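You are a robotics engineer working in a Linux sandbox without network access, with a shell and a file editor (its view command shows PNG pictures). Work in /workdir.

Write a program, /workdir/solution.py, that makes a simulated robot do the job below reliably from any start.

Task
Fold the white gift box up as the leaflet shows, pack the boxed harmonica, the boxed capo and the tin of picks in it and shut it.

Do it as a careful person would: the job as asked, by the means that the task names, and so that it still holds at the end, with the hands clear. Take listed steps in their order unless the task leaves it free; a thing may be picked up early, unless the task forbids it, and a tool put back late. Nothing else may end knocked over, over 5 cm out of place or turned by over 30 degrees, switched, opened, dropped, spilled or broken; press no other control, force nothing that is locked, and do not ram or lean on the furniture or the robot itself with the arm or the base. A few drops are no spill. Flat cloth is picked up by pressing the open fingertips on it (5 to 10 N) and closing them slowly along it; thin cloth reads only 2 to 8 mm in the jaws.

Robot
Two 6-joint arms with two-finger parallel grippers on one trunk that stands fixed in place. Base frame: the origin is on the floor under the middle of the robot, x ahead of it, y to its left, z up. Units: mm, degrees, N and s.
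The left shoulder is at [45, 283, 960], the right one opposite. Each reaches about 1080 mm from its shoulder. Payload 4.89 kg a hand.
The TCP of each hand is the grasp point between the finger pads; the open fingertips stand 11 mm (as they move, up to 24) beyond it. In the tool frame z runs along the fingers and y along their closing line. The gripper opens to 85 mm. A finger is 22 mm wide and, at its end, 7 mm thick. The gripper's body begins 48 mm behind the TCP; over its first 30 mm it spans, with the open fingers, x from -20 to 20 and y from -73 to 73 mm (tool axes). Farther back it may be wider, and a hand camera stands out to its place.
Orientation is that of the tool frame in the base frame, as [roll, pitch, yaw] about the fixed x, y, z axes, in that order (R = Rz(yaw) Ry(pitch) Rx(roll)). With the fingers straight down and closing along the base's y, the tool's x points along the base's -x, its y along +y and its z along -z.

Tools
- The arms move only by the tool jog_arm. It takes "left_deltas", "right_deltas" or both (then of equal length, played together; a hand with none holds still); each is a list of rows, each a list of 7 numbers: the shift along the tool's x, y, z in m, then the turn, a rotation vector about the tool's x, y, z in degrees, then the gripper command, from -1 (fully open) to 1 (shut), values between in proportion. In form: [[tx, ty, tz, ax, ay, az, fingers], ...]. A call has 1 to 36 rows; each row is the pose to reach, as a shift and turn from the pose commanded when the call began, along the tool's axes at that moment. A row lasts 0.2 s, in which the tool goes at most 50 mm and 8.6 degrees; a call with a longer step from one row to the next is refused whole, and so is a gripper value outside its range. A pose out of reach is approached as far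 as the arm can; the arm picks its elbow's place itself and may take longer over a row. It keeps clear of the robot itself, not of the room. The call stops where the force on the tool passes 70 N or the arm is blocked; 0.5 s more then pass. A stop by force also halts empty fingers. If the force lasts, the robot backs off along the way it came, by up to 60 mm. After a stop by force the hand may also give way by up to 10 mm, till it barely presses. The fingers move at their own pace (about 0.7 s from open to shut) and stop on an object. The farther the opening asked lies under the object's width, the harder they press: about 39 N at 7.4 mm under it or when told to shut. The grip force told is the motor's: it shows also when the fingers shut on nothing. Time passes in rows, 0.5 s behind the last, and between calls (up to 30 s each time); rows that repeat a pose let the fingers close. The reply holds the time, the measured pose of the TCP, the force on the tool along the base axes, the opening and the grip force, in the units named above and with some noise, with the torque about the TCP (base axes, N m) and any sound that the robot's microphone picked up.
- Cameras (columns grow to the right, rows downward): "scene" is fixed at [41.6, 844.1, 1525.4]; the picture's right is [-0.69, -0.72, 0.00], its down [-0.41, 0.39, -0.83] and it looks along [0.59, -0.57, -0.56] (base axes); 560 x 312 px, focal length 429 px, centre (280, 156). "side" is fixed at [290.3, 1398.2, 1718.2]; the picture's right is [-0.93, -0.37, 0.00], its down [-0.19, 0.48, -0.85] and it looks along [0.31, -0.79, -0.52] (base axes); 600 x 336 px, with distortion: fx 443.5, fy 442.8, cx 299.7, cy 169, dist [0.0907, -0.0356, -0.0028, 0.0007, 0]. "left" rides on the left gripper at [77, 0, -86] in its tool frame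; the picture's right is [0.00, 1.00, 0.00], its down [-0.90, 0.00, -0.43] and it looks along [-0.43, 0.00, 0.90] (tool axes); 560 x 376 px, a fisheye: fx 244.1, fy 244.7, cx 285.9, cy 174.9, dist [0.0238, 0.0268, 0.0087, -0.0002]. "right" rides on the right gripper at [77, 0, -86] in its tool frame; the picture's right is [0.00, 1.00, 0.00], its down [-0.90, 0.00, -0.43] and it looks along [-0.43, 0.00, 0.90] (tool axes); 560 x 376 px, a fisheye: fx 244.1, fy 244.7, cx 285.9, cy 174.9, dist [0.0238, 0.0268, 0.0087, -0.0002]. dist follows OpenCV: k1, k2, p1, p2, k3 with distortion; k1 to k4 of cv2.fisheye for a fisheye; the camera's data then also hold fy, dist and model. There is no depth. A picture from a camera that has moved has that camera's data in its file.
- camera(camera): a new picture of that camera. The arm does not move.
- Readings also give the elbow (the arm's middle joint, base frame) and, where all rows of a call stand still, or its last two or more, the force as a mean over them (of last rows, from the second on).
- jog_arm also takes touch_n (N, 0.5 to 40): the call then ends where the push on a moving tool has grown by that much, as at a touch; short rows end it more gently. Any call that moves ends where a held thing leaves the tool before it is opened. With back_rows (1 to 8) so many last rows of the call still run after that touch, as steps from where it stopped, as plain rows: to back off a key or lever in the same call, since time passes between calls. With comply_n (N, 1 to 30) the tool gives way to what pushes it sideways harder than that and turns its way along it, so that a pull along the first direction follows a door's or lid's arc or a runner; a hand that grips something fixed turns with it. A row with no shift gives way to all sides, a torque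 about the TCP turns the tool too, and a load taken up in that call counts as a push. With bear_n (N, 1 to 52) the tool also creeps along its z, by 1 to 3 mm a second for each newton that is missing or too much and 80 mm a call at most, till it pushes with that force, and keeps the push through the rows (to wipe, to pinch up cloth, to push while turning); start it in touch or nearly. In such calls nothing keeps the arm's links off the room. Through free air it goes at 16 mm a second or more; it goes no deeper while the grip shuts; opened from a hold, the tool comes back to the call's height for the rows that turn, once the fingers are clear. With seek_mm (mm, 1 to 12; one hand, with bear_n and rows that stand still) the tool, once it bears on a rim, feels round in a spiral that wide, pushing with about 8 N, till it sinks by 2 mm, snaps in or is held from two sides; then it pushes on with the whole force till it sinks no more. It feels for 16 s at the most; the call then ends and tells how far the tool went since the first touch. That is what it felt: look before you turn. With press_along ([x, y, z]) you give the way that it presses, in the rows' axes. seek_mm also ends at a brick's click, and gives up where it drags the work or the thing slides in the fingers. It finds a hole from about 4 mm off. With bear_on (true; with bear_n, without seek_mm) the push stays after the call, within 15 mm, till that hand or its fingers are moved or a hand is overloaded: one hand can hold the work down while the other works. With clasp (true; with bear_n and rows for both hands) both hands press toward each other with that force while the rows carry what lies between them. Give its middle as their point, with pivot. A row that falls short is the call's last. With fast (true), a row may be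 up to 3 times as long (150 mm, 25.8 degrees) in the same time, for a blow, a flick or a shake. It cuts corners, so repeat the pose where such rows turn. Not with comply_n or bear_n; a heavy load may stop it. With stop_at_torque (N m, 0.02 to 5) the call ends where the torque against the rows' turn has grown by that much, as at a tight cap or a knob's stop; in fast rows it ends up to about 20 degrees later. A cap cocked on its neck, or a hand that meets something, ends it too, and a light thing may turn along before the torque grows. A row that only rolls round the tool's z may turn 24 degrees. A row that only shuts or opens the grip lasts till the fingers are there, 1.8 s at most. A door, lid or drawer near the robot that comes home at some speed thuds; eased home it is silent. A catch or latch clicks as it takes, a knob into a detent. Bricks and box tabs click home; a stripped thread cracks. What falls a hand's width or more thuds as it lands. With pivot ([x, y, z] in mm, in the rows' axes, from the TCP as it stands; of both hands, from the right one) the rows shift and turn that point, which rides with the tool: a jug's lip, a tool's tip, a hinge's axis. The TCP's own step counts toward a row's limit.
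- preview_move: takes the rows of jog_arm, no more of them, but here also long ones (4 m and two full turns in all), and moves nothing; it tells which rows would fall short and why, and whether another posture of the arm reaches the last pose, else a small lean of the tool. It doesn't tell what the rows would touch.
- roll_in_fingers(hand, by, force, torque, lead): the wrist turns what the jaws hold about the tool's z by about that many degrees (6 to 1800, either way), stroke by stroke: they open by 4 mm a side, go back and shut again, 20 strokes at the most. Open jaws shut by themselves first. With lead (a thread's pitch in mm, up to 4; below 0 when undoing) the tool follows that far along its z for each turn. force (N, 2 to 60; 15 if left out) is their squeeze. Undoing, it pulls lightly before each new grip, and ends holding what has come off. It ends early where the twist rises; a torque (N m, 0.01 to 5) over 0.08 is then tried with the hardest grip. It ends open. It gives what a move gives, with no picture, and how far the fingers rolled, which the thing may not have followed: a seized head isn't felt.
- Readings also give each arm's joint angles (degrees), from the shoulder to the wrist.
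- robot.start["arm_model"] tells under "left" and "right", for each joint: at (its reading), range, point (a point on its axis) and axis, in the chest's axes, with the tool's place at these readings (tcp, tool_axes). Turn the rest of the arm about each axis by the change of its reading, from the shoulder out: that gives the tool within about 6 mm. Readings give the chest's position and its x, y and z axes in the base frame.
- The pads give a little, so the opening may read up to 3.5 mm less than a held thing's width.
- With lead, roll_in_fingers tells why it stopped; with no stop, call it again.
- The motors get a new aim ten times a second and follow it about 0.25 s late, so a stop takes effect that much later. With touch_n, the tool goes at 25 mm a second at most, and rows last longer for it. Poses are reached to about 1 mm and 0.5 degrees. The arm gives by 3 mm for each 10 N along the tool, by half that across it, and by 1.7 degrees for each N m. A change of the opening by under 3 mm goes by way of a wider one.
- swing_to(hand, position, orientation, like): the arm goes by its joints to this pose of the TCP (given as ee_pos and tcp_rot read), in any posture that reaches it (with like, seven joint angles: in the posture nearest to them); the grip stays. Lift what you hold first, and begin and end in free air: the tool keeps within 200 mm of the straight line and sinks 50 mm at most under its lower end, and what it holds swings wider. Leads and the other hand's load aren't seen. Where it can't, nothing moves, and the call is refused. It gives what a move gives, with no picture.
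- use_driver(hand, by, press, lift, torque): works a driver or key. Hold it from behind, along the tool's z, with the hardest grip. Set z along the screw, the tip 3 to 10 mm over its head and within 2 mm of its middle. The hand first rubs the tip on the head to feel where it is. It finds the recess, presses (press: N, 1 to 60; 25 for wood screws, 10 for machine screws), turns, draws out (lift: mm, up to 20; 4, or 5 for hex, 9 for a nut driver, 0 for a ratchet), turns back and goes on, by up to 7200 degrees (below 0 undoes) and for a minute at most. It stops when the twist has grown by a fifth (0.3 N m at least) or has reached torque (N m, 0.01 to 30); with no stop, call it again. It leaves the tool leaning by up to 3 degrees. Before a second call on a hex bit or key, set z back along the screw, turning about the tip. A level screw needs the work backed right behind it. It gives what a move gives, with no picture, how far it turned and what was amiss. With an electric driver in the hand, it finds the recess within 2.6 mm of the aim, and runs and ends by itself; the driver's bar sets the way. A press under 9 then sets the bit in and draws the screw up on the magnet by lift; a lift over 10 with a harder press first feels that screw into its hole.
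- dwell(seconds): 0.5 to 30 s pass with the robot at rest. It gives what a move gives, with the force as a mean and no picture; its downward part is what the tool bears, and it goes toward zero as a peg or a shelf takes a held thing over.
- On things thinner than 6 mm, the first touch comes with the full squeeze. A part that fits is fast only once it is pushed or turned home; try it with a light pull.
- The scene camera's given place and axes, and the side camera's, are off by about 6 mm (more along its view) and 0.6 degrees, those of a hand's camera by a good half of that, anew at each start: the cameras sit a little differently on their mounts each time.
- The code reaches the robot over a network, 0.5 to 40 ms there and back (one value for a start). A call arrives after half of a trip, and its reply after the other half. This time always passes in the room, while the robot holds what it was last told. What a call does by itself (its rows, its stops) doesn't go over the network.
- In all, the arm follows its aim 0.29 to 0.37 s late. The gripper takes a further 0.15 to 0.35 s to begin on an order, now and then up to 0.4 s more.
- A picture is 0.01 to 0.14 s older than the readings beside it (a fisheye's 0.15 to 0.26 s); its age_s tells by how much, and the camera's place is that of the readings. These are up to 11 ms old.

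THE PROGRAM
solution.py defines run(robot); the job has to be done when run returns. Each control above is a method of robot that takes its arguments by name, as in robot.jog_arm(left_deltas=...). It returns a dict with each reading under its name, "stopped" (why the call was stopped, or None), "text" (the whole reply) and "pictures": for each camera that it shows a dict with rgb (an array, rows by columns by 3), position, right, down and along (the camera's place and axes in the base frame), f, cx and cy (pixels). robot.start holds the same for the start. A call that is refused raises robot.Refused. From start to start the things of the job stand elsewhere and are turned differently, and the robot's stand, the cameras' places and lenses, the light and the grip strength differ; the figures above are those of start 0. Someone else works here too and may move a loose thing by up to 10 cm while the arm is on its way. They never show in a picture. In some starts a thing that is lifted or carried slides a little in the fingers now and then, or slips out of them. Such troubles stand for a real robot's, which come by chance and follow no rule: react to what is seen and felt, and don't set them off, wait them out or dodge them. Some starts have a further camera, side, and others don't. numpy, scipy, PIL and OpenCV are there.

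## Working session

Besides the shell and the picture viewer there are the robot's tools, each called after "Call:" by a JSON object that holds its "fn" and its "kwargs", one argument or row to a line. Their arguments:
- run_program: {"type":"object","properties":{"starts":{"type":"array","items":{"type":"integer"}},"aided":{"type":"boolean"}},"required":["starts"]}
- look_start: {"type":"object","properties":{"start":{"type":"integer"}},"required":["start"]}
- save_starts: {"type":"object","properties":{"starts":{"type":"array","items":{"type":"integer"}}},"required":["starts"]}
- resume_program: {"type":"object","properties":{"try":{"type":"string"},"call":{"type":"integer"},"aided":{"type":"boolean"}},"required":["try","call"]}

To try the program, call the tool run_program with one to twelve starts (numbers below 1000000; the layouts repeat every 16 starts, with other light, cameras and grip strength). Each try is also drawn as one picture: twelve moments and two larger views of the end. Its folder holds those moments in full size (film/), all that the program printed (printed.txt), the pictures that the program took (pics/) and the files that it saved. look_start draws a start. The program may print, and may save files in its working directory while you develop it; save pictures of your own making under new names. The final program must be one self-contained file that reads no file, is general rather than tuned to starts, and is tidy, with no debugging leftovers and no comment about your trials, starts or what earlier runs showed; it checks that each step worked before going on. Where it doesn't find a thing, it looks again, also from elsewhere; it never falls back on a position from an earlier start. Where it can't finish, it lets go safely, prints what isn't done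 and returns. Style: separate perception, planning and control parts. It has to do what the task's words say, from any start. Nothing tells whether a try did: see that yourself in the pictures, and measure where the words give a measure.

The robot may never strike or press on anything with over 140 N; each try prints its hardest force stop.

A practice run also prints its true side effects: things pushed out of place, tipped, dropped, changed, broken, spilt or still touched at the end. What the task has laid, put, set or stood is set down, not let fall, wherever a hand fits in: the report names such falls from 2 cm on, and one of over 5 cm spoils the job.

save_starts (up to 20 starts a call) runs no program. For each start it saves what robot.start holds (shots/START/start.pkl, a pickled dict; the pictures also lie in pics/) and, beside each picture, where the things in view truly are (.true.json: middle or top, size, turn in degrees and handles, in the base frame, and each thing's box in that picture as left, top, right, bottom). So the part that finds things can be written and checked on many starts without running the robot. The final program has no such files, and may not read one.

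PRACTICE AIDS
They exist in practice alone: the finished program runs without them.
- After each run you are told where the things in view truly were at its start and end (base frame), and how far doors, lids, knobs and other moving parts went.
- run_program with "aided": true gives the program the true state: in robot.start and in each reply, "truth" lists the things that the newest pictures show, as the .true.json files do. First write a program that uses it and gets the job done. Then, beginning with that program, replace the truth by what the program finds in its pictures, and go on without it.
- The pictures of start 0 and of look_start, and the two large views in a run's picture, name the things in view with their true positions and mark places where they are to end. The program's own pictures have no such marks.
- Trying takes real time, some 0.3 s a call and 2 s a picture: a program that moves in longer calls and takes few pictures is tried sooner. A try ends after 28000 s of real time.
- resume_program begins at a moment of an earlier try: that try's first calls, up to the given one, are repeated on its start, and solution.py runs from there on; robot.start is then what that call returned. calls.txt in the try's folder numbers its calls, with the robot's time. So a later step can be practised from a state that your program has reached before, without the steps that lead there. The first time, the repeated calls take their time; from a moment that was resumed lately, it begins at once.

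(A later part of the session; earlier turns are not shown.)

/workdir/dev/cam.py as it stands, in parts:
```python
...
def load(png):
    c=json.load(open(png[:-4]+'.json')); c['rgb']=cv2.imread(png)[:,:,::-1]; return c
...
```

```bash
cd /workdir; cat dev/lib0.py; cat /tmp/tail.py
```

```text
import numpy as np, pickle, cv2
from scipy.spatial.transform import Rotation as Rot, Slerp
HANDS=('left','right')
def pose(r,h): return np.array(r[h+'_ee_pos'],float), Rot.from_euler('xyz',r[h+'_tcp_rot'],degrees=True).as_matrix()
STD=('time_s','left_','right_','chest','left joints','right joints','truth')
def extra(r): return [l for l in r['text'].split('\n') if not l.startswith(STD)]
def Rz(a): return Rot.from_euler('z',a,degrees=True).as_matrix()
def Rx(a): return Rot.from_euler('x',a,degrees=True).as_matrix()
def Ry(a): return Rot.from_euler('y',a,degrees=True).as_matrix()
RD=np.diag([-1.,1,-1])
def tiplen(w): return 11+13*np.sqrt(max(0,1-(w/85)**2))
def gcmd(w): return float(np.clip(1-2*w/85,-1,1))
class C:
    def __init__(s,robot,o=(0,0,0),yaw=0):
        s.r=robot; s.last=robot.start; s.cmd={h:pose(s.last,h) for h in HANDS}
        s.w={h:(0 if s.last[h+'_gripper_width']<1 else min(85,s.last[h+'_gripper_width'])) for h in HANDS}
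        s.frame(o,yaw); s.L=24
    def frame(s,o,yaw): s.o=np.array(o,float); s.B=Rz(yaw)
    def tip(s,h):
        p,R=pose(s.last,h); return s.B.T@(p+R[:,2]*s.L-s.o)
    def force(s,h): return s.B.T@np.array(s.last.get(h+'_mean force',s.last[h+'_wrist_force']))
    def rows(s,h,path,step,w):
        p0,R0=s.cmd[h]; out=[]; pp,Rp=p0,R0
        for wp in path:
            R=s.B@wp[1]; p=s.o+s.B@np.array(wp[0],float)-R[:,2]*s.L
            if len(wp)>2: w=wp[2]
            rv=Rot.from_matrix(Rp.T@R).as_rotvec(degrees=True)
            n=int(max(np.linalg.norm(p-pp)/step,np.linalg.norm(rv)/8.3))+1
            for k in range(1,n+1):
                out.append((pp+(p-pp)*k/n,Rp@Rot.from_rotvec(rv*k/n,degrees=True).as_matrix(),w))
            pp,Rp=p,R
        return out
    def go(s,h,path,w=None,step=40,hold=1,**kw): return s.both({h:path},{h:w},step,hold,**kw)
    def both(s,paths,ws={},step=40,hold=1,quiet=False,**kw):
        P={h:s.rows(h,paths[h],step,s.w[h] if ws.get(h) is None else ws[h]) for h in paths}
        n=max(len(v) for v in P.values())+hold
        for h in P: P[h]+=[P[h][-1]]*(n-len(P[h]))
        worst={}
        for k in list(range(0,n,2))+[n-1]:
            q=[P[h][k] if h in P else (*s.cmd[h],s.w[h]) for h in HANDS]
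            d=check(*q[0],*q[1])
            for key in ('gap','ml','mr','low'): worst[key]=min(worst.get(key,1e9),round(d[key]))
        if min(worst.values())<12: print('  !!',worst)
        if worst['gap']<-3 or worst['low']<0: raise RuntimeError('collision')
        for i in range(0,n,36):
            a={}
            for h in P:
                p0,R0=s.cmd[h]
                a[h+'_deltas']=[[*(R0.T@(p-p0)/1000),*Rot.from_matrix(R0.T@R).as_rotvec(degrees=True),gcmd(w)] for p,R,w in P[h][i:i+36]]
                a[h+'_deltas']=[[float(x) for x in r] for r in a[h+'_deltas']]
            r=s.last=s.r.jog_arm(**a,**kw)
            bad=r['stopped'] or 'out of reach' in r['text'] or 'bear_n' in kw
            for h in P:
                p,R,w=P[h][min(n,i+36)-1]; s.w[h]=w
                s.cmd[h]=pose(r,h) if bad else (p,R)
            if r['stopped']: break
        if not quiet:
          for h in P:
            print('%.1f'%r['time_s'],h,'want',np.round(paths[h][-1][0],1),'tip',s.tip(h).round(1),'F',s.force(h).round(1),'w',r[h+'_gripper_width'],[e[:150] for e in extra(r)])
        return r
    def dwell(s,t=.5):
        s.last=r=s.r.dwell(seconds=t); print('dwell',r['time_s'],[(s.tip(h).round(1).tolist(),s.force(h).round(2).tolist()) for h in HANDS],extra(r))
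    def look(s,*cams,show=True):
        T={}
        for c in cams:
            r=s.r.camera(camera=c)
            tr=r.get('truth') or []
            if isinstance(tr,dict): tr=tr['things']
            for t in tr: T[t['name']]=t
        s.T=T
        if show: print('   truth',{n[15:]:t['now'] for n,t in T.items() if 'now' in t and abs(t['now'])>.5},[(T[n]['centre'],T[n]['yaw'],T[n]['tilt']) for n in ['white gift box'] if n in T])
        return T
    def sync(s,*cams):
        T=s.look(*cams,show=False); b=T.get('white gift box')
        print('   ',' '.join('%s=%.0f'%(''.join(x[0] for x in n[15:].split())+('d' if n.endswith(' lid') else ''),t['now']) for n,t in sorted(T.items()) if 'now' in t and abs(t['now'])>1.5),b and (*b['centre'],b['yaw'],b['tilt']))
        if b: s.frame((*b['centre'][:2],740),b['yaw'])
np.set_printoptions(suppress=True)
A=lambda *a: np.array(a,float)
UP=A(0,0,1)
def cs(d): return np.cos(np.radians(d)),np.sin(np.radians(d))
def hold(c,h,p,R,n=45,via=[]):
    p=A(*p)
    c.both({h:via+[(p+50*UP,R),(p+12*UP,R)]},{h:0},quiet=True)
    c.both({h:[(p-6*UP,R)]},touch_n=3,step=6,hold=0,quiet=True)
    c.go(h,[(c.tip(h),R)],hold=16,bear_n=n,bear_on=True,press_along=[float(x) for x in R.T@-UP])
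def edge_lift(c,h,H,u,L,R,F=16,hs=11,steps=(3,7,12,18,24,30,37,44),via=[],F2=None):
    H=A(*H); u=A(*u); p=H+u*(L+hs+5); p[2]=0
    c.both({h:via+[(p+40*UP,R),(p+9*UP,R)]},{h:0},quiet=True)
    for k in range(3):
        c.both({h:[(p-3*UP,R)]},touch_n=3,step=4,hold=0,quiet=True)
        if c.tip(h)[2]<4.5: break
    print('touch',c.tip(h).round(1),c.force(h).round(1)); p[2]=c.tip(h)[2]; p-=u*(5+F*.3); p0=p.copy(); log=[]
    for k in range(5):
        c.both({h:[(p,R)]},hold=3,quiet=True); f=c.force(h)@u
        if f>F-1.5: break
        p=p-u*(F-f)*.4
    rad=lambda t:u*cs(t)[0]+UP*cs(t)[1]
    log.append(round(f,1)); a=0
    for t in steps:
        want=F2 if F2 and t>26 else F
        p=p+L*(rad(t)-rad(a))-rad(t)*np.clip((want-f)*.3,-1,2); a=t
        c.both({h:[(p,R)]},hold=3,quiet=True); v=c.force(h); f=v@rad(t)
        log.append((round(f,1),round(-v@rad(t+90),1)))
        if f<2: break
    print('lift',' '.join(str(np.round(x,1).tolist()) for x in log))
    c.both({h:[(p+u*(F*.45+6)-UP*3,R),(p0+u*(F*.45+8)+UP*10,R)]},quiet=True)
def against(P,n,R,w=0):
    """tip place at which the finger ends just touch the plane (P, outward n) at P"""
    pts=np.array([(x,s*(w/2+y),z) for x in (-11,11) for s in (-1,1) for y,z in ((6.5,0),(11,-6))])@R.T
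    d=pts@n; wt=np.exp(-(d-d.min())/1.0); k=wt@pts/wt.sum()
    return P-k+n*(k@n-d.min())
def tl(w): return 11+57*(np.sqrt(1-(w/114-.1045)**2)-.766)
def mix(Ra,Rb,f): return Ra@Rot.from_rotvec(Rot.from_matrix(Ra.T@Rb).as_rotvec()*np.clip(f,0,1)).as_matrix()

RH=Rx(-35)@Rz(-90)@RD
def wall_tip(H,u,L,th,hs=11,r=42):
    co,si=cs(th)
    if th<=90: return A(*H)+A(*u)*((L-1.5)*co+1.4*si+hs)+UP*max(3,L*si-10)
    return A(*H)+A(*u)*(r*co+1.4*si+hs)+UP*(r*si-1.4*co+1)
def side(c,s,wait=30):
    R=Rx(20)@Ry(-5 if s>0 else 0)@RD
    H=(81.5*s,5,1.4); u=(s,0,0)
    edge_lift(c,'right',H,u,51.2,R,via=[(A(s*150,5,110),R)]); c.sync('right')
    c.go('right',[(wall_tip(H,u,51.2,0)+A(*u)*4,R)]+[(wall_tip(H,u,51.2,t),R) for t in list(range(10,141,10))+[148,155]],hold=4)
    c.r.dwell(seconds=30); c.last=c.r.dwell(seconds=30); c.sync('right')
    c.both({'right':[(wall_tip(H,u,51.2,t),R) for t in range(130,59,-10)]+[(A(s*125,5,110),R)]},quiet=True)
def ear_tip(s,e,phi,R,r=34):
    co,si=cs(phi); d=A(-s*si,e*co,0); n=A(s*co,e*si,0); m=R.T@n
    return A(s*81.5,e*83,7.5)+d*r+n*(1.4+11*abs(m[0])+8.5*abs(m[1]))
def ear(c,h,s,e,top=160):
    R=Ry(-4*s)@Rx(-24*e)@RD
    p=A(s*132,e*108,10)
    c.go(h,[(p+UP*90,R),(p+UP*50,R)]); c.go(h,[(p,R)],touch_n=5)
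    c.go(h,[(ear_tip(s,e,t,R),R) for t in np.linspace(-20,top,12)],hold=4)
    q=ear_tip(s,e,62,R)
    c.both({h:[(ear_tip(s,e,t,R),R) for t in np.linspace(top,62,6)]+[(q+UP*85,R)]},quiet=True)
def yz(a,r=1): co,si=cs(a); return A(0,-co,si)*r
def front_point(th,rho,d):
    """outer-face point d from crease 2, and the outward normal"""
    P=A(0,-86.5,1.4)+yz(th,53)+yz(th+rho*.55,6.8)+yz(th+rho,d-6.8); n=yz(th+rho-90)
    return P+1.4*n,n
def roll(c,log=True):
    h='right'; Rb=RD; W=44
    def at(p,w): return (p+A(0,-w/2,-(24-tl(w))),Rb,w)     # p: end of the leading pad
    def tip(th,rho):
        if th+rho<=90:
            P,n=front_point(th,rho,55); p=P+A(0,-11,-18); p[2]=max(p[2],1.5); return p
        return against(*front_point(th,rho,43),Rb)
    def go(path,n=3):
        c.both({h:path},hold=n,quiet=not log)
        if log: c.sync('right')
    c.both({h:[at(A(0,-216,30),W),at(A(0,-216,12),W),at(A(0,-212,1.5),W)]},quiet=True)
    go([at(tip(*a),W) for a in [(3,18),(8,28),(12,40),(15,50),(18,60),(22,68),(30,72),(40,75),(50,78),(60,81),(70,84),(78,87),(85,90)]])
    go([at(A(0,-45,z),W) for z in (52,44,36)])
    go([at(A(0,-45,z),W) for z in (28,18,8)])
    def shut(ws):
        path=[]
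        for a,b in zip(ws,ws[1:]):
            p=at(A(0,-88.5+(a+b)/4+b/2,8),b)[0]; path+=[(p,Rb,a),(p,Rb,b)]
        go(path)
    shut((44,37,30)); shut((30,24,18)); shut((18,12))
    go([(A(0,-83,8),Rb,12),(A(0,-83,8),Rb,3)],4)
    go([(A(0,-83,4),Rb,3)],4)
    go([(A(0,-83,4),Rb,24)])
    go([(A(0,-83,110),Rb,24)])
RHR=Rx(30)@Rz(90)@RD
def fold(c,h,H,u,L,R,top,wait=0,via=[],r=35,F=14):
    edge_lift(c,h,H,u,L,R,via=via,F=F); c.sync(h)
    T=lambda t:(wall_tip(H,u,L,t,r=r),R)
    c.go(h,[(T(0)[0]+A(*u)*4,R)]+[T(t) for t in list(range(10,top,10))+[top]],hold=4); c.sync(h)
    if wait: c.last=c.r.dwell(seconds=wait)
    c.both({h:[T(t) for t in range(top-10,59,-10)]+[(T(60)[0]+UP*70,R)]},quiet=True); c.sync(h)

def unhold(c,h,up=35):
    p,R=pose(c.last,h); c.cmd[h]=(p,R)
    c.both({h:[(c.tip(h)+UP*(up+18),c.B.T@R)]},quiet=True); c.cmd[h]=pose(c.last,h)
def bk(a,r=1): co,si=cs(a); return A(0,co,si)*r
def lid_point(bw,ld,l,out=1.4):
    """point l along the lid, out behind its mid-plane"""
    return A(0,86.5,1.4)+bk(bw,53.2)+bk(bw+ld,l)+bk(bw+ld-90,out)
def raise_lid(c):
    h='left'
    def grip(psi,fl): return (lid_point(psi,0,163.1,0)+bk(psi+fl,18),Rx(psi+fl-90)@RD)
    p,R=grip(0,73)
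    c.go(h,[(p+bk(73,70),R),(p+bk(73,40),R),(p,R)],w=36)
    c.go(h,[(p,R)],w=0,hold=2)
    c.go(h,[grip(a,73-a*.45) for a in range(5,56,5)],hold=3); c.sync(h)
    c.go(h,[grip(a,73-a*.45) for a in range(50,19,-10)],hold=3); c.sync(h)
    p,R=grip(20,64)
    c.go(h,[(p,R)],w=36); c.go(h,[(p+bk(84,50),R)]); c.sync(h)
    R=Rx(-45)@Rz(90)@RD
    T=lambda bw,ld,l:(against(lid_point(bw,ld,l),bk(bw+ld-90),R),R)
    c.go(h,[(A(0,350,130),R),(A(0,335,50),R),(A(0,300,25),R),(A(0,275,25),R)],w=0); c.sync(h)
    c.go(h,[T(a,0,135) for a in range(20,91,10)],hold=3); c.sync(h)
    c.go(h,[T(90,a,120) for a in (10,20,30,40,48)],hold=3); c.sync(h,'scene','side')
    c.last=c.r.dwell(seconds=30)
    c.go(h,[T(90,a,120) for a in (35,20)]+[T(a,20,120) for a in (75,60,45,35)]); c.sync(h,'scene','side')
def straddle(al,W=80,zb=32,dy=0):
    """left open hand: lower tip behind the back wall, upper tip on the lid opened by al"""
    lo=A(0,87.9+dy,zb); P=lid_point(90,90-al,0); d=bk(180-al)
    b=(P-lo)@d; l=-b+np.sqrt(b*b-((P-lo)@(P-lo)-W*W))
    up=P+d*l; v=(lo-up)/W; t=np.degrees(np.arctan2(-v[2],v[1])); R=Rx(-t)@RD
    return ((lo+up)/2+R[:,2]*(24-tl(W)),R,W)
def flap_point(al,fl,d):
    return lid_point(90,90-al,163.1,0)+bk(180-al+fl,d)+bk(90-al+fl,1.4),bk(90-al+fl)
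def shut(c):
    h='left'; W=80
    RT=Rx(35)@Rz(90)@RD
    hold(c,'right',(0,-88,60),RT,n=15,via=[(A(0,-25,100),RHR),(A(0,-88,110),RT)])
    p,R,_=straddle(45); print(p,np.degrees(np.arccos(-R[2,2])))
    c.go(h,[(p+A(0,170,30),R,0),(p+A(0,150,15),R,W)]); c.sync(h)
    c.go(h,[(p+A(0,y,z),R,W) for y,z in ((110,10),(60,12),(30,10),(10,4),(0,0))],hold=3); c.sync(h,'side')
    c.go(h,[straddle(a) for a in (40,35)],hold=3); c.sync(h,'side')
    unhold(c,'right',10); c.sync(h,'side')
    RF=Rx(50)@Rz(-90)@RD
    c.go('right',[(A(0,-135,90),RT),(A(0,-135,100),RF)])
    c.go(h,[straddle(a) for a in (30,25)],hold=3); c.sync(h,'side')
    F=lambda al,fl:(against(*flap_point(al,fl,24),RF),RF)
    c.go('right',[F(25,a) for a in (45,60,75,90,105)],hold=3); c.sync('right','side')
    for al in (20,16,12):
        c.both({h:[straddle(al)],'right':[F(al,106)]},hold=3); c.sync('right','side')
    p=F(12,106)[0]
    c.go('right',[(p+A(0,-15,0),RF),(p+A(0,-15,45),RF)],hold=3); c.sync('right','side')
    RP=Rx(25)@Rz(-90)@RD
    c.go('right',[(A(0,-60,120),RP),(A(0,-60,80),RP)],hold=3); c.sync('right','side')
    c.go('right',[(A(0,-60,56),RP)],touch_n=10); c.sync('right','side')
    c.go('right',[(A(0,-60,120),RP)]); c.sync('right','side')
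    p,R,_=straddle(12)
    c.go(h,[(p+A(0,10,20),R),(p+A(0,50,100),R)]); c.sync(h,'right','side','scene')
    c.last=c.r.dwell(seconds=10); c.sync(h,'right','side','scene')
TIP=24; FULL_OPENING=85; ROW_TIME=.2; ROWS_PER_CALL=36; ROW_TURN=8.3
import pickle
def run(robot):
    H=Hands(robot); tr=robot.start['truth']; tr=tr['things'] if isinstance(tr,dict) else tr
    b=[t for t in tr if t['name']=='white gift box'][0]; B=Frame(*b['centre'][:2],740,b['yaw']); M=B.to_base(vec(0,74,0))
    out=[]
    def snap(tag):
        for h in HANDS:
            r=robot.camera(camera=h); out.append((tag,h,r['pictures'][h],H.pose(h),r.get('truth')))
    H.move_together(Frame(),{h:[(vec(760,260*s,1090),DOWN,85)] for h,s in SIDE_OF.items()},rest=1); snap('survey')
    for k,(yaw,dx,dy) in enumerate(((90,0,180),(0,50,220),(-90,0,290))):
        H.move_together(Frame(),{h:[(vec(min(M[0],790)+dx,M[1]+dy*s,740+190),turn(-8*Y)@turn(-s*yaw*UP)@DOWN,85)] for h,s in SIDE_OF.items()},rest=1); snap(k)
    P={'left':vec(0,190,0),'right':vec(0,-40,0)}; R={h:turn(-18*s*X)@DOWN for h,s in SIDE_OF.items()}
    H.move_together(B,{h:[(P[h]+100*UP,R[h],0),(P[h]+15*UP,R[h])] for h in HANDS},rest=1)
    for h in HANDS:
        H.move(h,B,[(P[h]-5*UP,R[h])],touch_n=3,speed=20); print(h,H.tip(h,B).round(1),H.force(h).round(1),H.reading['stopped'])
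    z={h:H.tip(h,B)[2]-2.5 for h in HANDS}
    H.move_together(B,{h:[(P[h]+z[h]*UP,R[h])] for h in HANDS},rest=3); print([(H.tip(h,B).round(1),H.force(h).round(1)) for h in HANDS])
    edge={0:655,1:730,5:620,9:665,13:572,15:560}[min((0,1,5,9,13,15),key=lambda n:abs({0:953,1:993,5:892,9:965,13:879,15:807}[n]-B.x+B.y))]
    G=Frame(edge+98,-85,740,0); path={h:[] for h in HANDS}
    for f in np.linspace(0,1,8)[1:]:
        F=Frame(*(B.origin+f*(G.origin-B.origin)),B.yaw*(1-f))
        for h in HANDS: path[h].append((F.to_base(P[h]+z[h]*UP),F.axes@R[h]))
    H.move_together(Frame(),path,speed=50,rest=3); print(G,[(H.tip(h,G).round(1),H.force(h).round(1)) for h in HANDS])
    H.move_together(G,{h:[(P[h]+30*UP,R[h]),(vec(50,74+200*s,190),turn(-8*Y)@DOWN)] for h,s in SIDE_OF.items()},rest=1); snap('after')
    pickle.dump(out,open('views.pkl','wb'))
```

```bash
cd /workdir; cat dev/cam.py dev/kin.py dev/m.py dev/mk dev/mock.py dev/p; ls runs | tail -20
```

```text
import numpy as np, cv2, json
def cam_axes(c): return np.array([c['right'],c['down'],c['along']],float)
def project(c,P):
    P=np.asarray(P,float); q=(P-np.asarray(c['position']))@cam_axes(c).T
    f=c['f']; fy=c.get('fy',f); m=c.get('model')
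    if m=='fisheye':
        r=np.hypot(q[...,0],q[...,1])+1e-9; th=np.arctan2(r,q[...,2]); k=c['dist']
        td=th*(1+k[0]*th**2+k[1]*th**4+k[2]*th**6+k[3]*th**8)
        x=q[...,0]/r*td; y=q[...,1]/r*td
    else:
        x=q[...,0]/q[...,2]; y=q[...,1]/q[...,2]
        if m:
            k1,k2,p1,p2,k3=c['dist']; r2=x*x+y*y; g=1+k1*r2+k2*r2**2+k3*r2**3
            x,y=x*g+2*p1*x*y+p2*(r2+2*x*x), y*g+p1*(r2+2*y*y)+2*p2*x*y
    return np.stack([c['cx']+f*x,c['cy']+fy*y],-1)
def rays(c,uv):
    uv=np.asarray(uv,float).reshape(-1,1,2); f=c['f']; fy=c.get('fy',f)
    K=np.array([[f,0,c['cx']],[0,fy,c['cy']],[0,0,1]]); m=c.get('model')
    if m=='fisheye': n=cv2.fisheye.undistortPoints(uv,K,np.array(c['dist'],float))
    else: n=cv2.undistortPoints(uv,K,np.array(c['dist'],float) if m else None)
    d=np.c_[n.reshape(-1,2),np.ones(len(uv))]@cam_axes(c)
    return d/np.linalg.norm(d,axis=1)[:,None]
def onplane(c,uv,z):
    d=rays(c,uv); p=np.asarray(c['position'],float)
    return p+d*((z-p[2])/d[:,2])[:,None]
def tri(cs,uvs):
    A=np.zeros((3,3)); b=np.zeros(3)
    for c,uv in zip(cs,uvs):
        d=rays(c,uv)[0]; M=np.eye(3)-np.outer(d,d); A+=M; b+=M@np.asarray(c['position'])
    return np.linalg.solve(A,b)
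def load(png):
    c=json.load(open(png[:-4]+'.json')); c['rgb']=cv2.imread(png)[:,:,::-1]; return c
def rect(c,o,ex,ey,w,h,s):
    u,v=np.meshgrid(np.arange(int(w*s))/s,np.arange(int(h*s))/s)
    P=np.asarray(o)+u[...,None]*np.asarray(ex)+v[...,None]*np.asarray(ey)
    uv=project(c,P).astype(np.float32)
    return cv2.remap(np.ascontiguousarray(c['rgb']),uv[...,0],uv[...,1],cv2.INTER_CUBIC)
import numpy as np
from scipy.spatial.distance import cdist
def seg(a,b,r,n=None):
    n=n or int(np.linalg.norm(np.subtract(b,a))/(r*.5))+2
    return np.c_[np.linspace(a,b,n),np.full(n,r)]
def hand_spheres(w=0):
    # tool frame, z measured from the TCP (closed tip at +24)
    L=11+13*np.sqrt(max(0,1-(w/85)**2)); S=[]
    for s in (-1,1):
        y=s*(w/2+3.3)
        for x in (-7.7,0,7.7):
            S.append(seg((x,y,L-3.3),(x,y,L-36),3.3,8))
            S.append(seg((x*.8,y+s*3,L-10),(x*.8,y+s*3,L-36),4.7,6))
        S.append(seg((0,s*(w/2+15),L-48),(0,s*(50+w/9),-66),14,5))
        S.append(seg((0,s*(50+w/9),-66),(0,s*25,-80),17,4))
    S.append(seg((0,0,-66),(0,0,-90),20,3))
    S.append(seg((0,0,-110),(0,0,-142),38,3))
    S.append(seg((-42,0,-92),(-42,0,-115),15,3))
    S.append(seg((82,0,-100),(45,0,-125),21,4))
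    return np.vstack(S)
def arm(h,p,R):
    """TCP pose -> (spheres of links, reach margin, joints dict)"""
    s=1 if h=='left' else -1
    J1=np.array([60,420.*s,960]); z=R[:,2]; W=p-242*z
    d=(W-J1)[:2]; D=np.linalg.norm(d)
    q1=np.arctan2(d[1],d[0])+s*np.arcsin(134/D)
    f=np.array([np.cos(q1),np.sin(q1),0]); n=np.array([-f[1],f[0],0]); inb=-s*n
    a6=np.cross(z,n); a6/=np.linalg.norm(a6)
    W2=W-100*a6; W1=W2-127*inb
    u=(W1-J1)@f; v=W1[2]-960; r=np.hypot(u,v); margin=817-r; rr=min(r,816.9)
    A=np.arctan2(v,u)+np.arccos((425**2+rr**2-392**2)/(2*425*rr))
    E=J1+425*(np.cos(A)*f+np.sin(A)*np.array([0,0,1]))
    S=[seg(J1+138*inb,E+138*inb,58),seg(E+150*inb,E-10*inb,60),seg(E+7*inb,W1,42),seg(W1-15*inb,W2,42),seg(W2-15*a6,W,42),seg(W-15*z,p-150*z,40)]
    q7=np.degrees(np.arctan2(R[:,1]@a6,-R[:,0]@a6))
    return np.vstack(S),margin,dict(q1=np.degrees(q1),q7=q7,q6=np.degrees(np.arccos(z@n)),E=E)
def body(h,p,R,w=0):
    H=hand_spheres(w); H=np.c_[H[:,:3]@R.T+p,H[:,3]]
    A,m,j=arm(h,p,R); return H,A,m,j
def gap(A,B): return (cdist(A[:,:3],B[:,:3])-A[:,3][:,None]-B[:,3][None]).min()
def check(pl,Rl,wl,pr,Rr,wr):
    Hl,Al,ml,jl=body('left',pl,Rl,wl); Hr,Ar,mr,jr=body('right',pr,Rr,wr)
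    low=min((Al[:,2]-Al[:,3]).min(),(Ar[:,2]-Ar[:,3]).min())-740
    return dict(gap=gap(np.vstack([Hl,Al]),np.vstack([Hr,Ar])),ml=ml,mr=mr,low=low,q7l=jl['q7'],q7r=jr['q7'],q6l=jl['q6'],q6r=jr['q6'])
#!/usr/bin/env python3
# montage: m.py run pattern cols [scale] [last n] [crop x0 y0 x1 y1]
import sys,glob,cv2,numpy as np,os
run=sys.argv[1]
d=sorted(glob.glob('/workdir/runs/*'),key=lambda s:int(os.path.basename(s).split('_')[0]))[-1] if run=='-' else glob.glob('/workdir/runs/%03d_*'%int(run))[0]
fs=[]
for p in sys.argv[2].split(','): fs+=glob.glob(d+'/'+(p if '/' in p else 'pics/'+p)+'.png')
fs=sorted(set(fs))
cols=int(sys.argv[3]); sc=float(sys.argv[4]) if len(sys.argv)>4 else 1
if len(sys.argv)>5:
    a=sys.argv[5].split(':'); fs=fs[slice(*[int(x) if x else None for x in a])]
ims=[]
for f in fs:
    im=cv2.imread(f)
    if len(sys.argv)>6:
        x0,y0,x1,y1=map(int,sys.argv[6:10]); im=im[y0:y1,x0:x1]
    im=cv2.resize(im,None,fx=sc,fy=sc,interpolation=cv2.INTER_CUBIC if sc>1 else cv2.INTER_AREA)
    cv2.putText(im,os.path.basename(f)[:-4],(3,14),0,0.5,(0,255,0),1); ims.append(im)
h=max(i.shape[0] for i in ims); w=max(i.shape[1] for i in ims)
ims=[cv2.copyMakeBorder(i,0,h-i.shape[0],0,w-i.shape[1],0) for i in ims]
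while len(ims)%cols: ims.append(ims[0]*0)
cv2.imwrite('/workdir/v/a.png',np.vstack([np.hstack(ims[i:i+cols]) for i in range(0,len(ims),cols)]))
print(d,len(fs))
#!/bin/bash
cd /workdir; cat dev/kin.py dev/lib0.py dev/${1:-e1}.py > solution.py; python3 dev/mock.py 2>&1 | grep -v "want\|truth" | tail -${2:-12}
# dry run: no physics, catches slips of the pen and hand-to-hand clearance
import sys,pickle,numpy as np,runpy
from scipy.spatial.transform import Rotation as Rot
class Mock:
    class Refused(Exception): pass
    def __init__(s,st): s.start=st; s.s={k:v for k,v in st.items() if k!='pictures'}
    def jog_arm(s,**k):
        r=dict(s.s); r['text']=''; r['stopped']=None
        for h in ('left','right'):
            d=k.get(h+'_deltas')
            if d:
                assert len(d)<=36
                a=np.array([[0]*6]+[x[:6] for x in d]); assert np.linalg.norm(np.diff(a[:,:3],axis=0),axis=1).max()<=.05
                R=Rot.from_euler('xyz',r[h+'_tcp_rot'],degrees=True)
                r[h+'_ee_pos']=list(np.array(r[h+'_ee_pos'])+R.apply(d[-1][:3])*1000)
                r[h+'_tcp_rot']=list((R*Rot.from_rotvec(d[-1][3:6],degrees=True)).as_euler('xyz',degrees=True))
                r[h+'_gripper_width']=(1-d[-1][6])*42.5
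        s.s=r; return r
    def dwell(s,seconds): return s.s
    def camera(s,camera): return dict(truth=[],pictures=s.start['pictures'])
if __name__=='__main__':
    runpy.run_path('/workdir/solution.py')['run'](Mock(pickle.load(open('/workdir/shots/3/start.pkl','rb'))))
#!/bin/bash
d=$(ls -d /workdir/runs/*/ | tail -1); echo $d; cut -c1-${1:-260} $d/printed.txt
025_start3
026_start3
027_start3
028_start3
029_start3
030_start3
031_start3
032_start3
033_start3
034_start3
035_start3
036_start3
037_start3
038_start3
039_start0
039_start1
039_start13
039_start15
039_start5
039_start9
```

```bash
cd /workdir; ls -la --time-style=full-iso runs/039*/views.pkl; cat runs/039_start0/printed.txt; tail -3 runs/039_start0/calls.txt | cut -c1-200; ls runs/039_start0/pics; cat runs/039_start0/pics/000*right.json 2>/dev/null | head -30; python3 - <<'E'
import pickle
v=pickle.load(open('/workdir/runs/039_start0/views.pkl','rb'))
for t,h,p,ps,tr in v: print(t,h,{k:(x if k!='rgb' else x.shape) for k,x in p.items()}) if t=='survey' else None
print(v[0][4])
E
python3 dev/m.py 39 '*left,*right' 3 0.8
```

```text
-rw-r--r-- 1 agent agent 6354577 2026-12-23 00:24:22.325688464 +0000 runs/039_start0/views.pkl
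-rw-r--r-- 1 agent agent 6354746 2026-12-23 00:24:17.992431329 +0000 runs/039_start1/views.pkl
-rw-r--r-- 1 agent agent 6354593 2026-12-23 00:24:57.464432994 +0000 runs/039_start13/views.pkl
-rw-r--r-- 1 agent agent 6354667 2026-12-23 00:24:59.040773615 +0000 runs/039_start15/views.pkl
-rw-r--r-- 1 agent agent 6354585 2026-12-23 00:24:14.620431187 +0000 runs/039_start5/views.pkl
-rw-r--r-- 1 agent agent 6354579 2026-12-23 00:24:17.912483908 +0000 runs/039_start9/views.pkl
left [  0.7 190.6   4.1] [0.3 0.  1.3] stopped in row 6 (left hand): the force on the tool changed by as much as was asked; the commanded pose now lies on the row's line, as far along as the tool got
right [ -0.3 -37.4   3.9] [-0.5  0.3  1.3] stopped in row 6 (right hand): the force on the tool changed by as much as was asked; the commanded pose now lies on the row's line, as far along as the tool got
[(array([  0. , 189.8,   3.7]), array([0.3, 0.4, 3.4])), (array([ -0.4, -38.7,   3.3]), array([-1.4,  2.2,  4.8]))]
Frame(x=753, y=-85, z=740, yaw=0) [(array([ -0.3, 189.9,   3.5]), array([-1.6, -1.4,  5.5])), (array([  1.5, -40.8,   3.4]), array([ 1.8, -1.1,  5.5]))]
18 27.4 s jog_arm
19 27.4 s camera
20 27.4 s camera
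000_left.json
000_left.png
000_right.json
000_right.png
000_scene.json
000_scene.png
000_side.json
000_side.png
002_left.json
002_left.png
003_right.json
003_right.png
006_left.json
006_left.png
007_right.json
007_right.png
009_left.json
009_left.png
010_right.json
010_right.png
013_left.json
013_left.png
014_right.json
014_right.png
023_left.json
023_left.png
024_right.json
024_right.png
{"position": [509.5, -300.8, 1147.2], "right": [-0.0014, 1.0, -0.001], "down": [0.9025, 0.0016, 0.4307], "along": [0.4307, -0.0003, -0.9025], "f": 244.1, "cx": 285.9, "cy": 174.9, "fy": 244.7, "dist": [0.0238, 0.0268, 0.0087, -0.0002], "model": "fisheye", "age_s": 0.229}survey left {'position': array([ 683.1,  259. , 1199.4]), 'right': array([-1.9e-03,  1.0e+00, -8.0e-04]), 'down': array([0.9029, 0.0021, 0.43  ]), 'along': array([ 4.300e-01,  1.000e-04, -9.029e-01]), 'f': 244.1, 'cx': 285.9, 'cy': 174.9, 'fy': 244.7, 'dist': array([ 0.0238,  0.0268,  0.0087, -0.0002]), 'model': 'fisheye', 'age_s': 0.239, 'rgb': (376, 560, 3)}
survey right {'position': array([ 685.1, -260.1, 1198.8]), 'right': array([-2.e-03,  1.e+00, -8.e-04]), 'down': array([0.9029, 0.0021, 0.4298]), 'along': array([ 4.298e-01,  1.000e-04, -9.029e-01]), 'f': 244.1, 'cx': 285.9, 'cy': 174.9, 'fy': 244.7, 'dist': array([ 0.0238,  0.0268,  0.0087, -0.0002]), 'model': 'fisheye', 'age_s': 0.215, 'rgb': (376, 560, 3)}
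[{'name': 'white gift box', 'centre': [833.0, -120.0, 741.0], 'size': [163.0, 173.0, 3.0], 'yaw': 37.0, 'tilt': 0, 'foot_top_z': [740.0, 743.0]}, {'name': 'boxed harmonica', 'centre': [766.0, 389.0, 750.0], 'size': [31.0, 105.0, 21.0], 'yaw': 127.0, 'tilt': 0, 'foot_top_z': [740.0, 761.0]}, {'name': 'white gift box inside', 'top': [832.0, -118.0, 743.0], 'size': [136.0, 136.0], 'yaw': 37.0}, {'name': 'boxed capo', 'centre': [803.0, -343.0, 749.0], 'size': [36.0, 75.0, 18.0], 'yaw': -118.0, 'tilt': 0, 'foot_top_z': [740.0, 758.0]}, {'name': 'tin of picks', 'centre': [919.0, 384.0, 748.0], 'size': [44.0, 44.0, 17.0], 'yaw': 149.0, 'tilt': 0, 'foot_top_z': [740.0, 757.0]}, {'name': 'white gift box left front ear', 'centre': [815.0, -274.0, 741.0], 'handles': [[837.0, -286.0, 741.0]], 'moves': 'turns', 'axis': [-0.8, -0.6, 0.0], 'pivot': [797.0, -252.0, 741.0], 'now': -0.0, 'shut_open': [90.0, 0.0]}, {'name': 'white gift box left side', 'centre': [747.0, -185.0, 741.0], 'moves': 'turns', 'axis': [-0.6, 0.8, 0.0], 'pivot': [768.0, -169.0, 741.0], 'now': -0.0, 'shut_open': [90.0, 0.0]}, {'name': 'white gift box right lid wing', 'centre': [775.0, 119.0, 741.0], 'handles': [[781.0, 138.0, 741.0]], 'moves': 'turns', 'axis': [0.6, -0.8, 0.0], 'pivot': [761.0, 103.0, 741.0], 'now': 0.0, 'shut_open': [90.0, 0.0]}, {'name': 'white gift box front wall', 'centre': [902.0, -210.0, 741.0], 'moves': 'turns', 'axis': [-0.8, -0.6, 0.0], 'pivot': [885.0, -189.0, 741.0], 'now': -0.0, 'shut_open': [90.0, 0.0]}, {'name': 'white gift box wall top', 'centre': [920.0, -234.0, 741.0], 'moves': 'turns', 'axis': [-0.8, -0.6, 0.0], 'pivot': [917.0, -231.0, 741.0], 'now': -0.0, 'shut_open': [90.0, 0.0]}, {'name': 'white gift box lid flap', 'centre': [637.0, 139.0, 741.0], 'handles': [[628.0, 151.0, 741.0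]], 'moves': 'turns', 'axis': [0.8, 0.6, 0.0], 'pivot': [651.0, 122.0, 741.0], 'now': -0.0, 'shut_open': [90.0, 0.0]}, {'name': 'white gift box inner wall', 'centre': [937.0, -257.0, 741.0], 'handles': [[948.0, -272.0, 741.0]], 'moves': 'turns', 'axis': [-0.8, -0.6, 0.0], 'pivot': [922.0, -236.0, 741.0], 'now': -0.0, 'shut_open': [90.0, 0.0]}, {'name': 'white gift box left back ear', 'centre': [679.0, -95.0, 741.0], 'handles': [[674.0, -71.0, 741.0]], 'moves': 'turns', 'axis': [0.8, 0.6, 0.0], 'pivot': [696.0, -119.0, 741.0], 'now': 0.0, 'shut_open': [90.0, 0.0]}, {'name': 'white gift box lid', 'centre': [700.0, 57.0, 741.0], 'moves': 'turns', 'axis': [0.8, 0.6, 0.0], 'pivot': [749.0, -8.0, 741.0], 'now': -0.0, 'shut_open': [90.0, 0.0]}, {'name': 'white gift box back wall', 'centre': [765.0, -29.0, 741.0], 'moves': 'turns', 'axis': [0.8, 0.6, 0.0], 'pivot': [781.0, -51.0, 741.0], 'now': -0.0, 'shut_open': [90.0, 0.0]}, {'name': 'white gift box right back ear', 'centre': [851.0, 35.0, 741.0], 'handles': [[834.0, 51.0, 741.0]], 'moves': 'turns', 'axis': [0.8, 0.6, 0.0], 'pivot': [870.0, 12.0, 741.0], 'now': 0.0, 'shut_open': [90.0, 0.0]}]
/workdir/runs/039_start15 12
```

View /workdir/v/a.png

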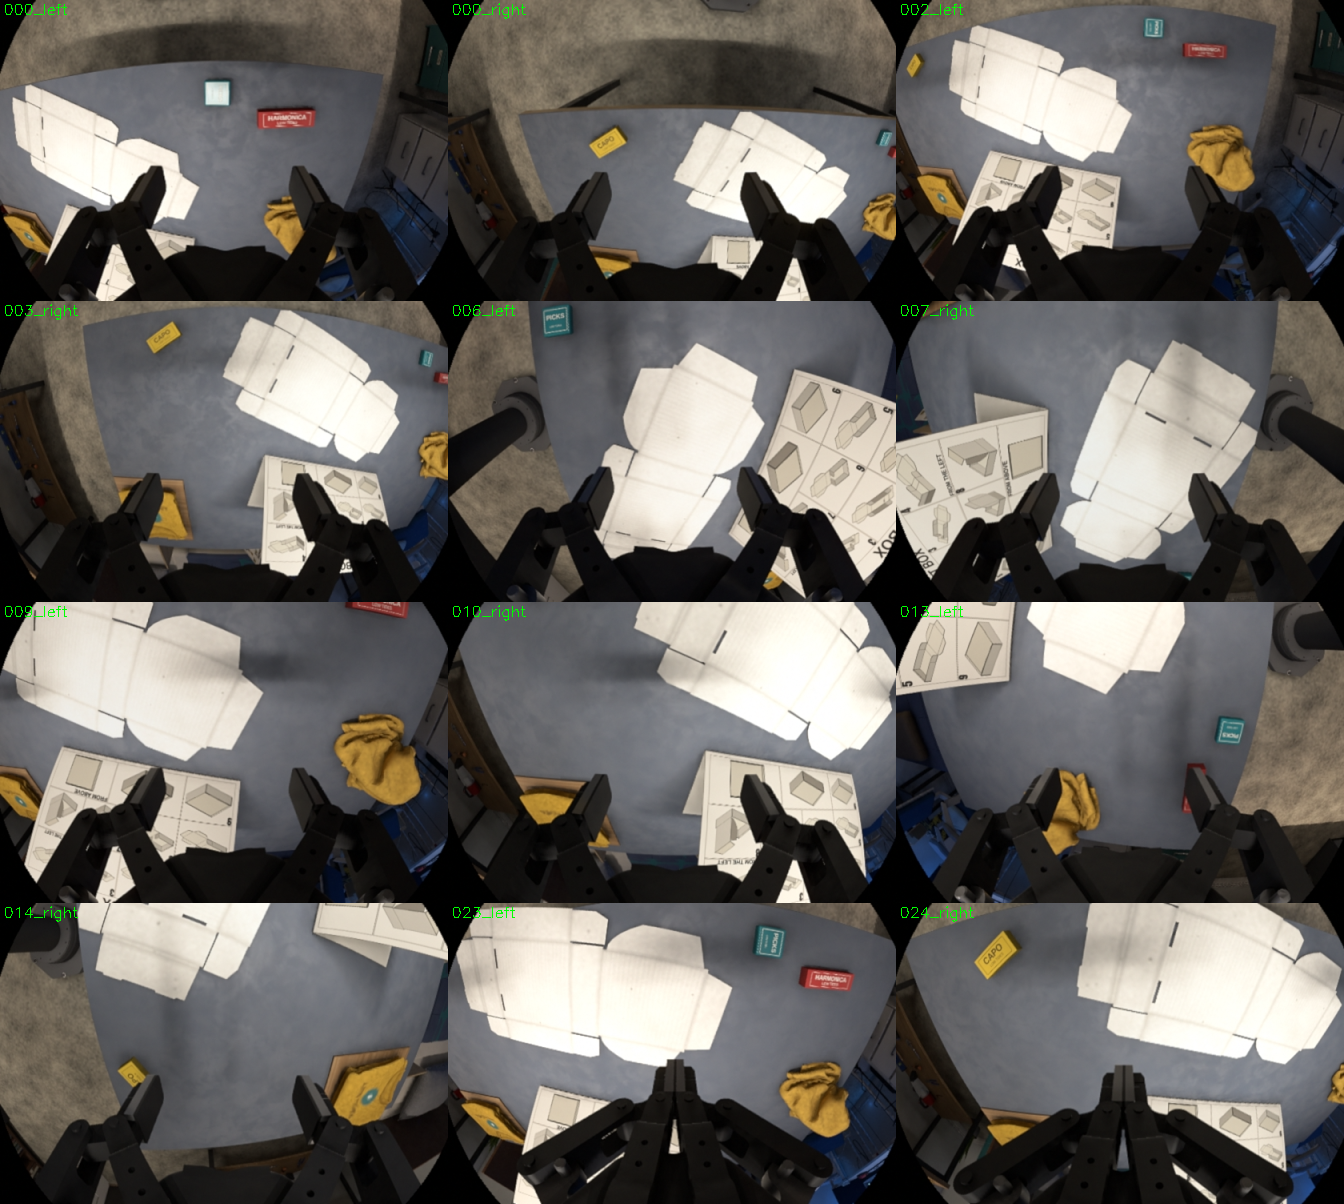

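```bash
cd /workdir; python3 - <<'E'
import pickle,numpy as np
for n in range(16):
    s=pickle.load(open(f'shots/{n}/start.pkl','rb'))
    p=s['pictures']; print(n,list(p),[(p[h].get('model'),p[h]['f'],p[h]['rgb'].shape) for h in ('left','right')], s['left_ee_pos'],s['right_ee_pos'],s['left_tcp_rot'])
E
ls runs/033_start3; cat dev/s3_roll.py | head -60
```

```text
0 ['scene', 'right', 'left', 'side'] [('fisheye', 244.1, (376, 560, 3)), ('fisheye', 244.1, (376, 560, 3))] [660.6, 218.3, 1043.6] [586.6, -300.9, 1061.4] [180.0, 0.0, -180.0]
1 ['scene', 'right', 'left', 'side'] [('fisheye', 244.1, (376, 560, 3)), ('fisheye', 244.1, (376, 560, 3))] [662.5, 341.8, 984.3] [630.0, -306.9, 1012.0] [180.0, 0.0, 180.0]
2 ['scene', 'right', 'left', 'side'] [('fisheye', 244.1, (376, 560, 3)), ('fisheye', 244.1, (376, 560, 3))] [524.9, 287.6, 1009.2] [670.5, -315.7, 1058.8] [-180.0, 0.0, 180.0]
3 ['scene', 'right', 'left', 'side'] [('fisheye', 244.1, (376, 560, 3)), ('fisheye', 244.1, (376, 560, 3))] [700.5, 227.0, 1001.0] [627.2, -255.0, 1042.5] [180.0, 0.0, 180.0]
4 ['scene', 'right', 'left', 'side'] [('fisheye', 244.1, (376, 560, 3)), ('fisheye', 244.1, (376, 560, 3))] [642.3, 297.8, 976.1] [532.1, -268.8, 989.5] [-180.0, 0.0, 180.0]
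5 ['scene', 'right', 'left', 'side'] [('fisheye', 244.1, (376, 560, 3)), ('fisheye', 244.1, (376, 560, 3))] [645.3, 295.9, 1080.5] [677.2, -304.7, 1074.2] [180.0, 0.0, 180.0]
6 ['scene', 'right', 'left', 'side'] [('fisheye', 244.1, (376, 560, 3)), ('fisheye', 244.1, (376, 560, 3))] [663.6, 454.5, 1058.4] [552.8, -93.9, 1024.3] [-180.0, 0.0, -180.0]
7 ['scene', 'right', 'left', 'side'] [('fisheye', 244.1, (376, 560, 3)), ('fisheye', 244.1, (376, 560, 3))] [509.6, 313.4, 1042.1] [581.3, -209.3, 1006.6] [180.0, 0.0, -180.0]
8 ['scene', 'right', 'left', 'side'] [('fisheye', 244.1, (376, 560, 3)), ('fisheye', 244.1, (376, 560, 3))] [700.7, 324.5, 1029.5] [533.8, -171.1, 1063.1] [180.0, 0.0, 180.0]
9 ['scene', 'right', 'left', 'side'] [('fisheye', 244.1, (376, 560, 3)), ('fisheye', 244.1, (376, 560, 3))] [623.8, 272.8, 1018.6] [555.1, -210.9, 1056.6] [180.0, 0.0, -180.0]
10 ['scene', 'right', 'left', 'side'] [('fisheye', 244.1, (376, 560, 3)), ('fisheye', 244.1, (376, 560, 3))] [699.3, 240.5, 1018.3] [536.6, -305.4, 998.7] [180.0, 0.0, 180.0]
11 ['scene', 'right', 'left', 'side'] [('fisheye', 244.1, (376, 560, 3)), ('fisheye', 244.1, (376, 560, 3))] [663.5, 270.7, 975.0] [602.9, -191.8, 987.5] [180.0, 0.0, 180.0]
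12 ['scene', 'right', 'left', 'side'] [('fisheye', 244.1, (376, 560, 3)), ('fisheye', 244.1, (376, 560, 3))] [658.7, 287.8, 1034.5] [508.0, -312.7, 1032.7] [-180.0, 0.0, 180.0]
13 ['scene', 'right', 'left', 'side'] [('fisheye', 244.1, (376, 560, 3)), ('fisheye', 244.1, (376, 560, 3))] [603.0, 208.1, 1012.1] [649.4, -357.1, 1052.7] [180.0, 0.0, -180.0]
14 ['scene', 'right', 'left', 'side'] [('fisheye', 244.1, (376, 560, 3)), ('fisheye', 244.1, (376, 560, 3))] [632.9, 242.5, 1057.8] [671.0, -308.2, 1018.5] [-180.0, 0.0, 180.0]
15 ['scene', 'right', 'left', 'side'] [('fisheye', 244.1, (376, 560, 3)), ('fisheye', 244.1, (376, 560, 3))] [633.3, 344.4, 986.1] [544.0, -265.9, 1011.2] [-180.0, 0.0, -180.0]
calls.txt
film
film.png
pics
printed.txt
solution.py
def yz(a,r=1): co,si=cs(a); return A(0,-co,si)*r
def front_point(th,rho,d):
    """outer-face point d from crease 2, and the outward normal"""
    P=A(0,-86.5,1.4)+yz(th,53)+yz(th+rho*.9,6.8)+yz(th+rho,d-6.8); n=yz(th+rho-90)
    return P+1.4*n,n
def front(c):
    h='right'; R=Rz(90)@RD; Rb=RD
    edge_lift(c,h,(0,-139.5,1.4),(0,-1,0),56.5,R,F=17,via=[(A(0,-200,120),R)]); c.sync('right')
    def tip(th,rho):
        if th+rho<=90:
            P,n=front_point(th,rho,55); p=P+A(0,-11,-18); p[2]=max(p[2],1.5); return p
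        return against(*front_point(th,rho,43),Rb)
    c.both({h:[(A(0,-216,12),Rb),(A(0,-212,1.5),Rb)]},quiet=True)
    for seg in ([(0,20),(0,30),(0,40),(0,50),(0,60),(0,70)],[(10,70),(20,70),(30,72),(40,75)],[(50,78),(60,81),(70,84)],[(78,87)],[(84,89)],[(88,90)]):
        c.go(h,[(tip(*a),Rb) for a in seg],hold=3); c.sync('right')
    c.look('scene','side',show=False)
def run(robot):
    c=C(robot,(757,-103,740),1.2)
    ear(c,'right',1,-1); ear(c,'right',-1,-1); c.sync('right')
    front(c)
```

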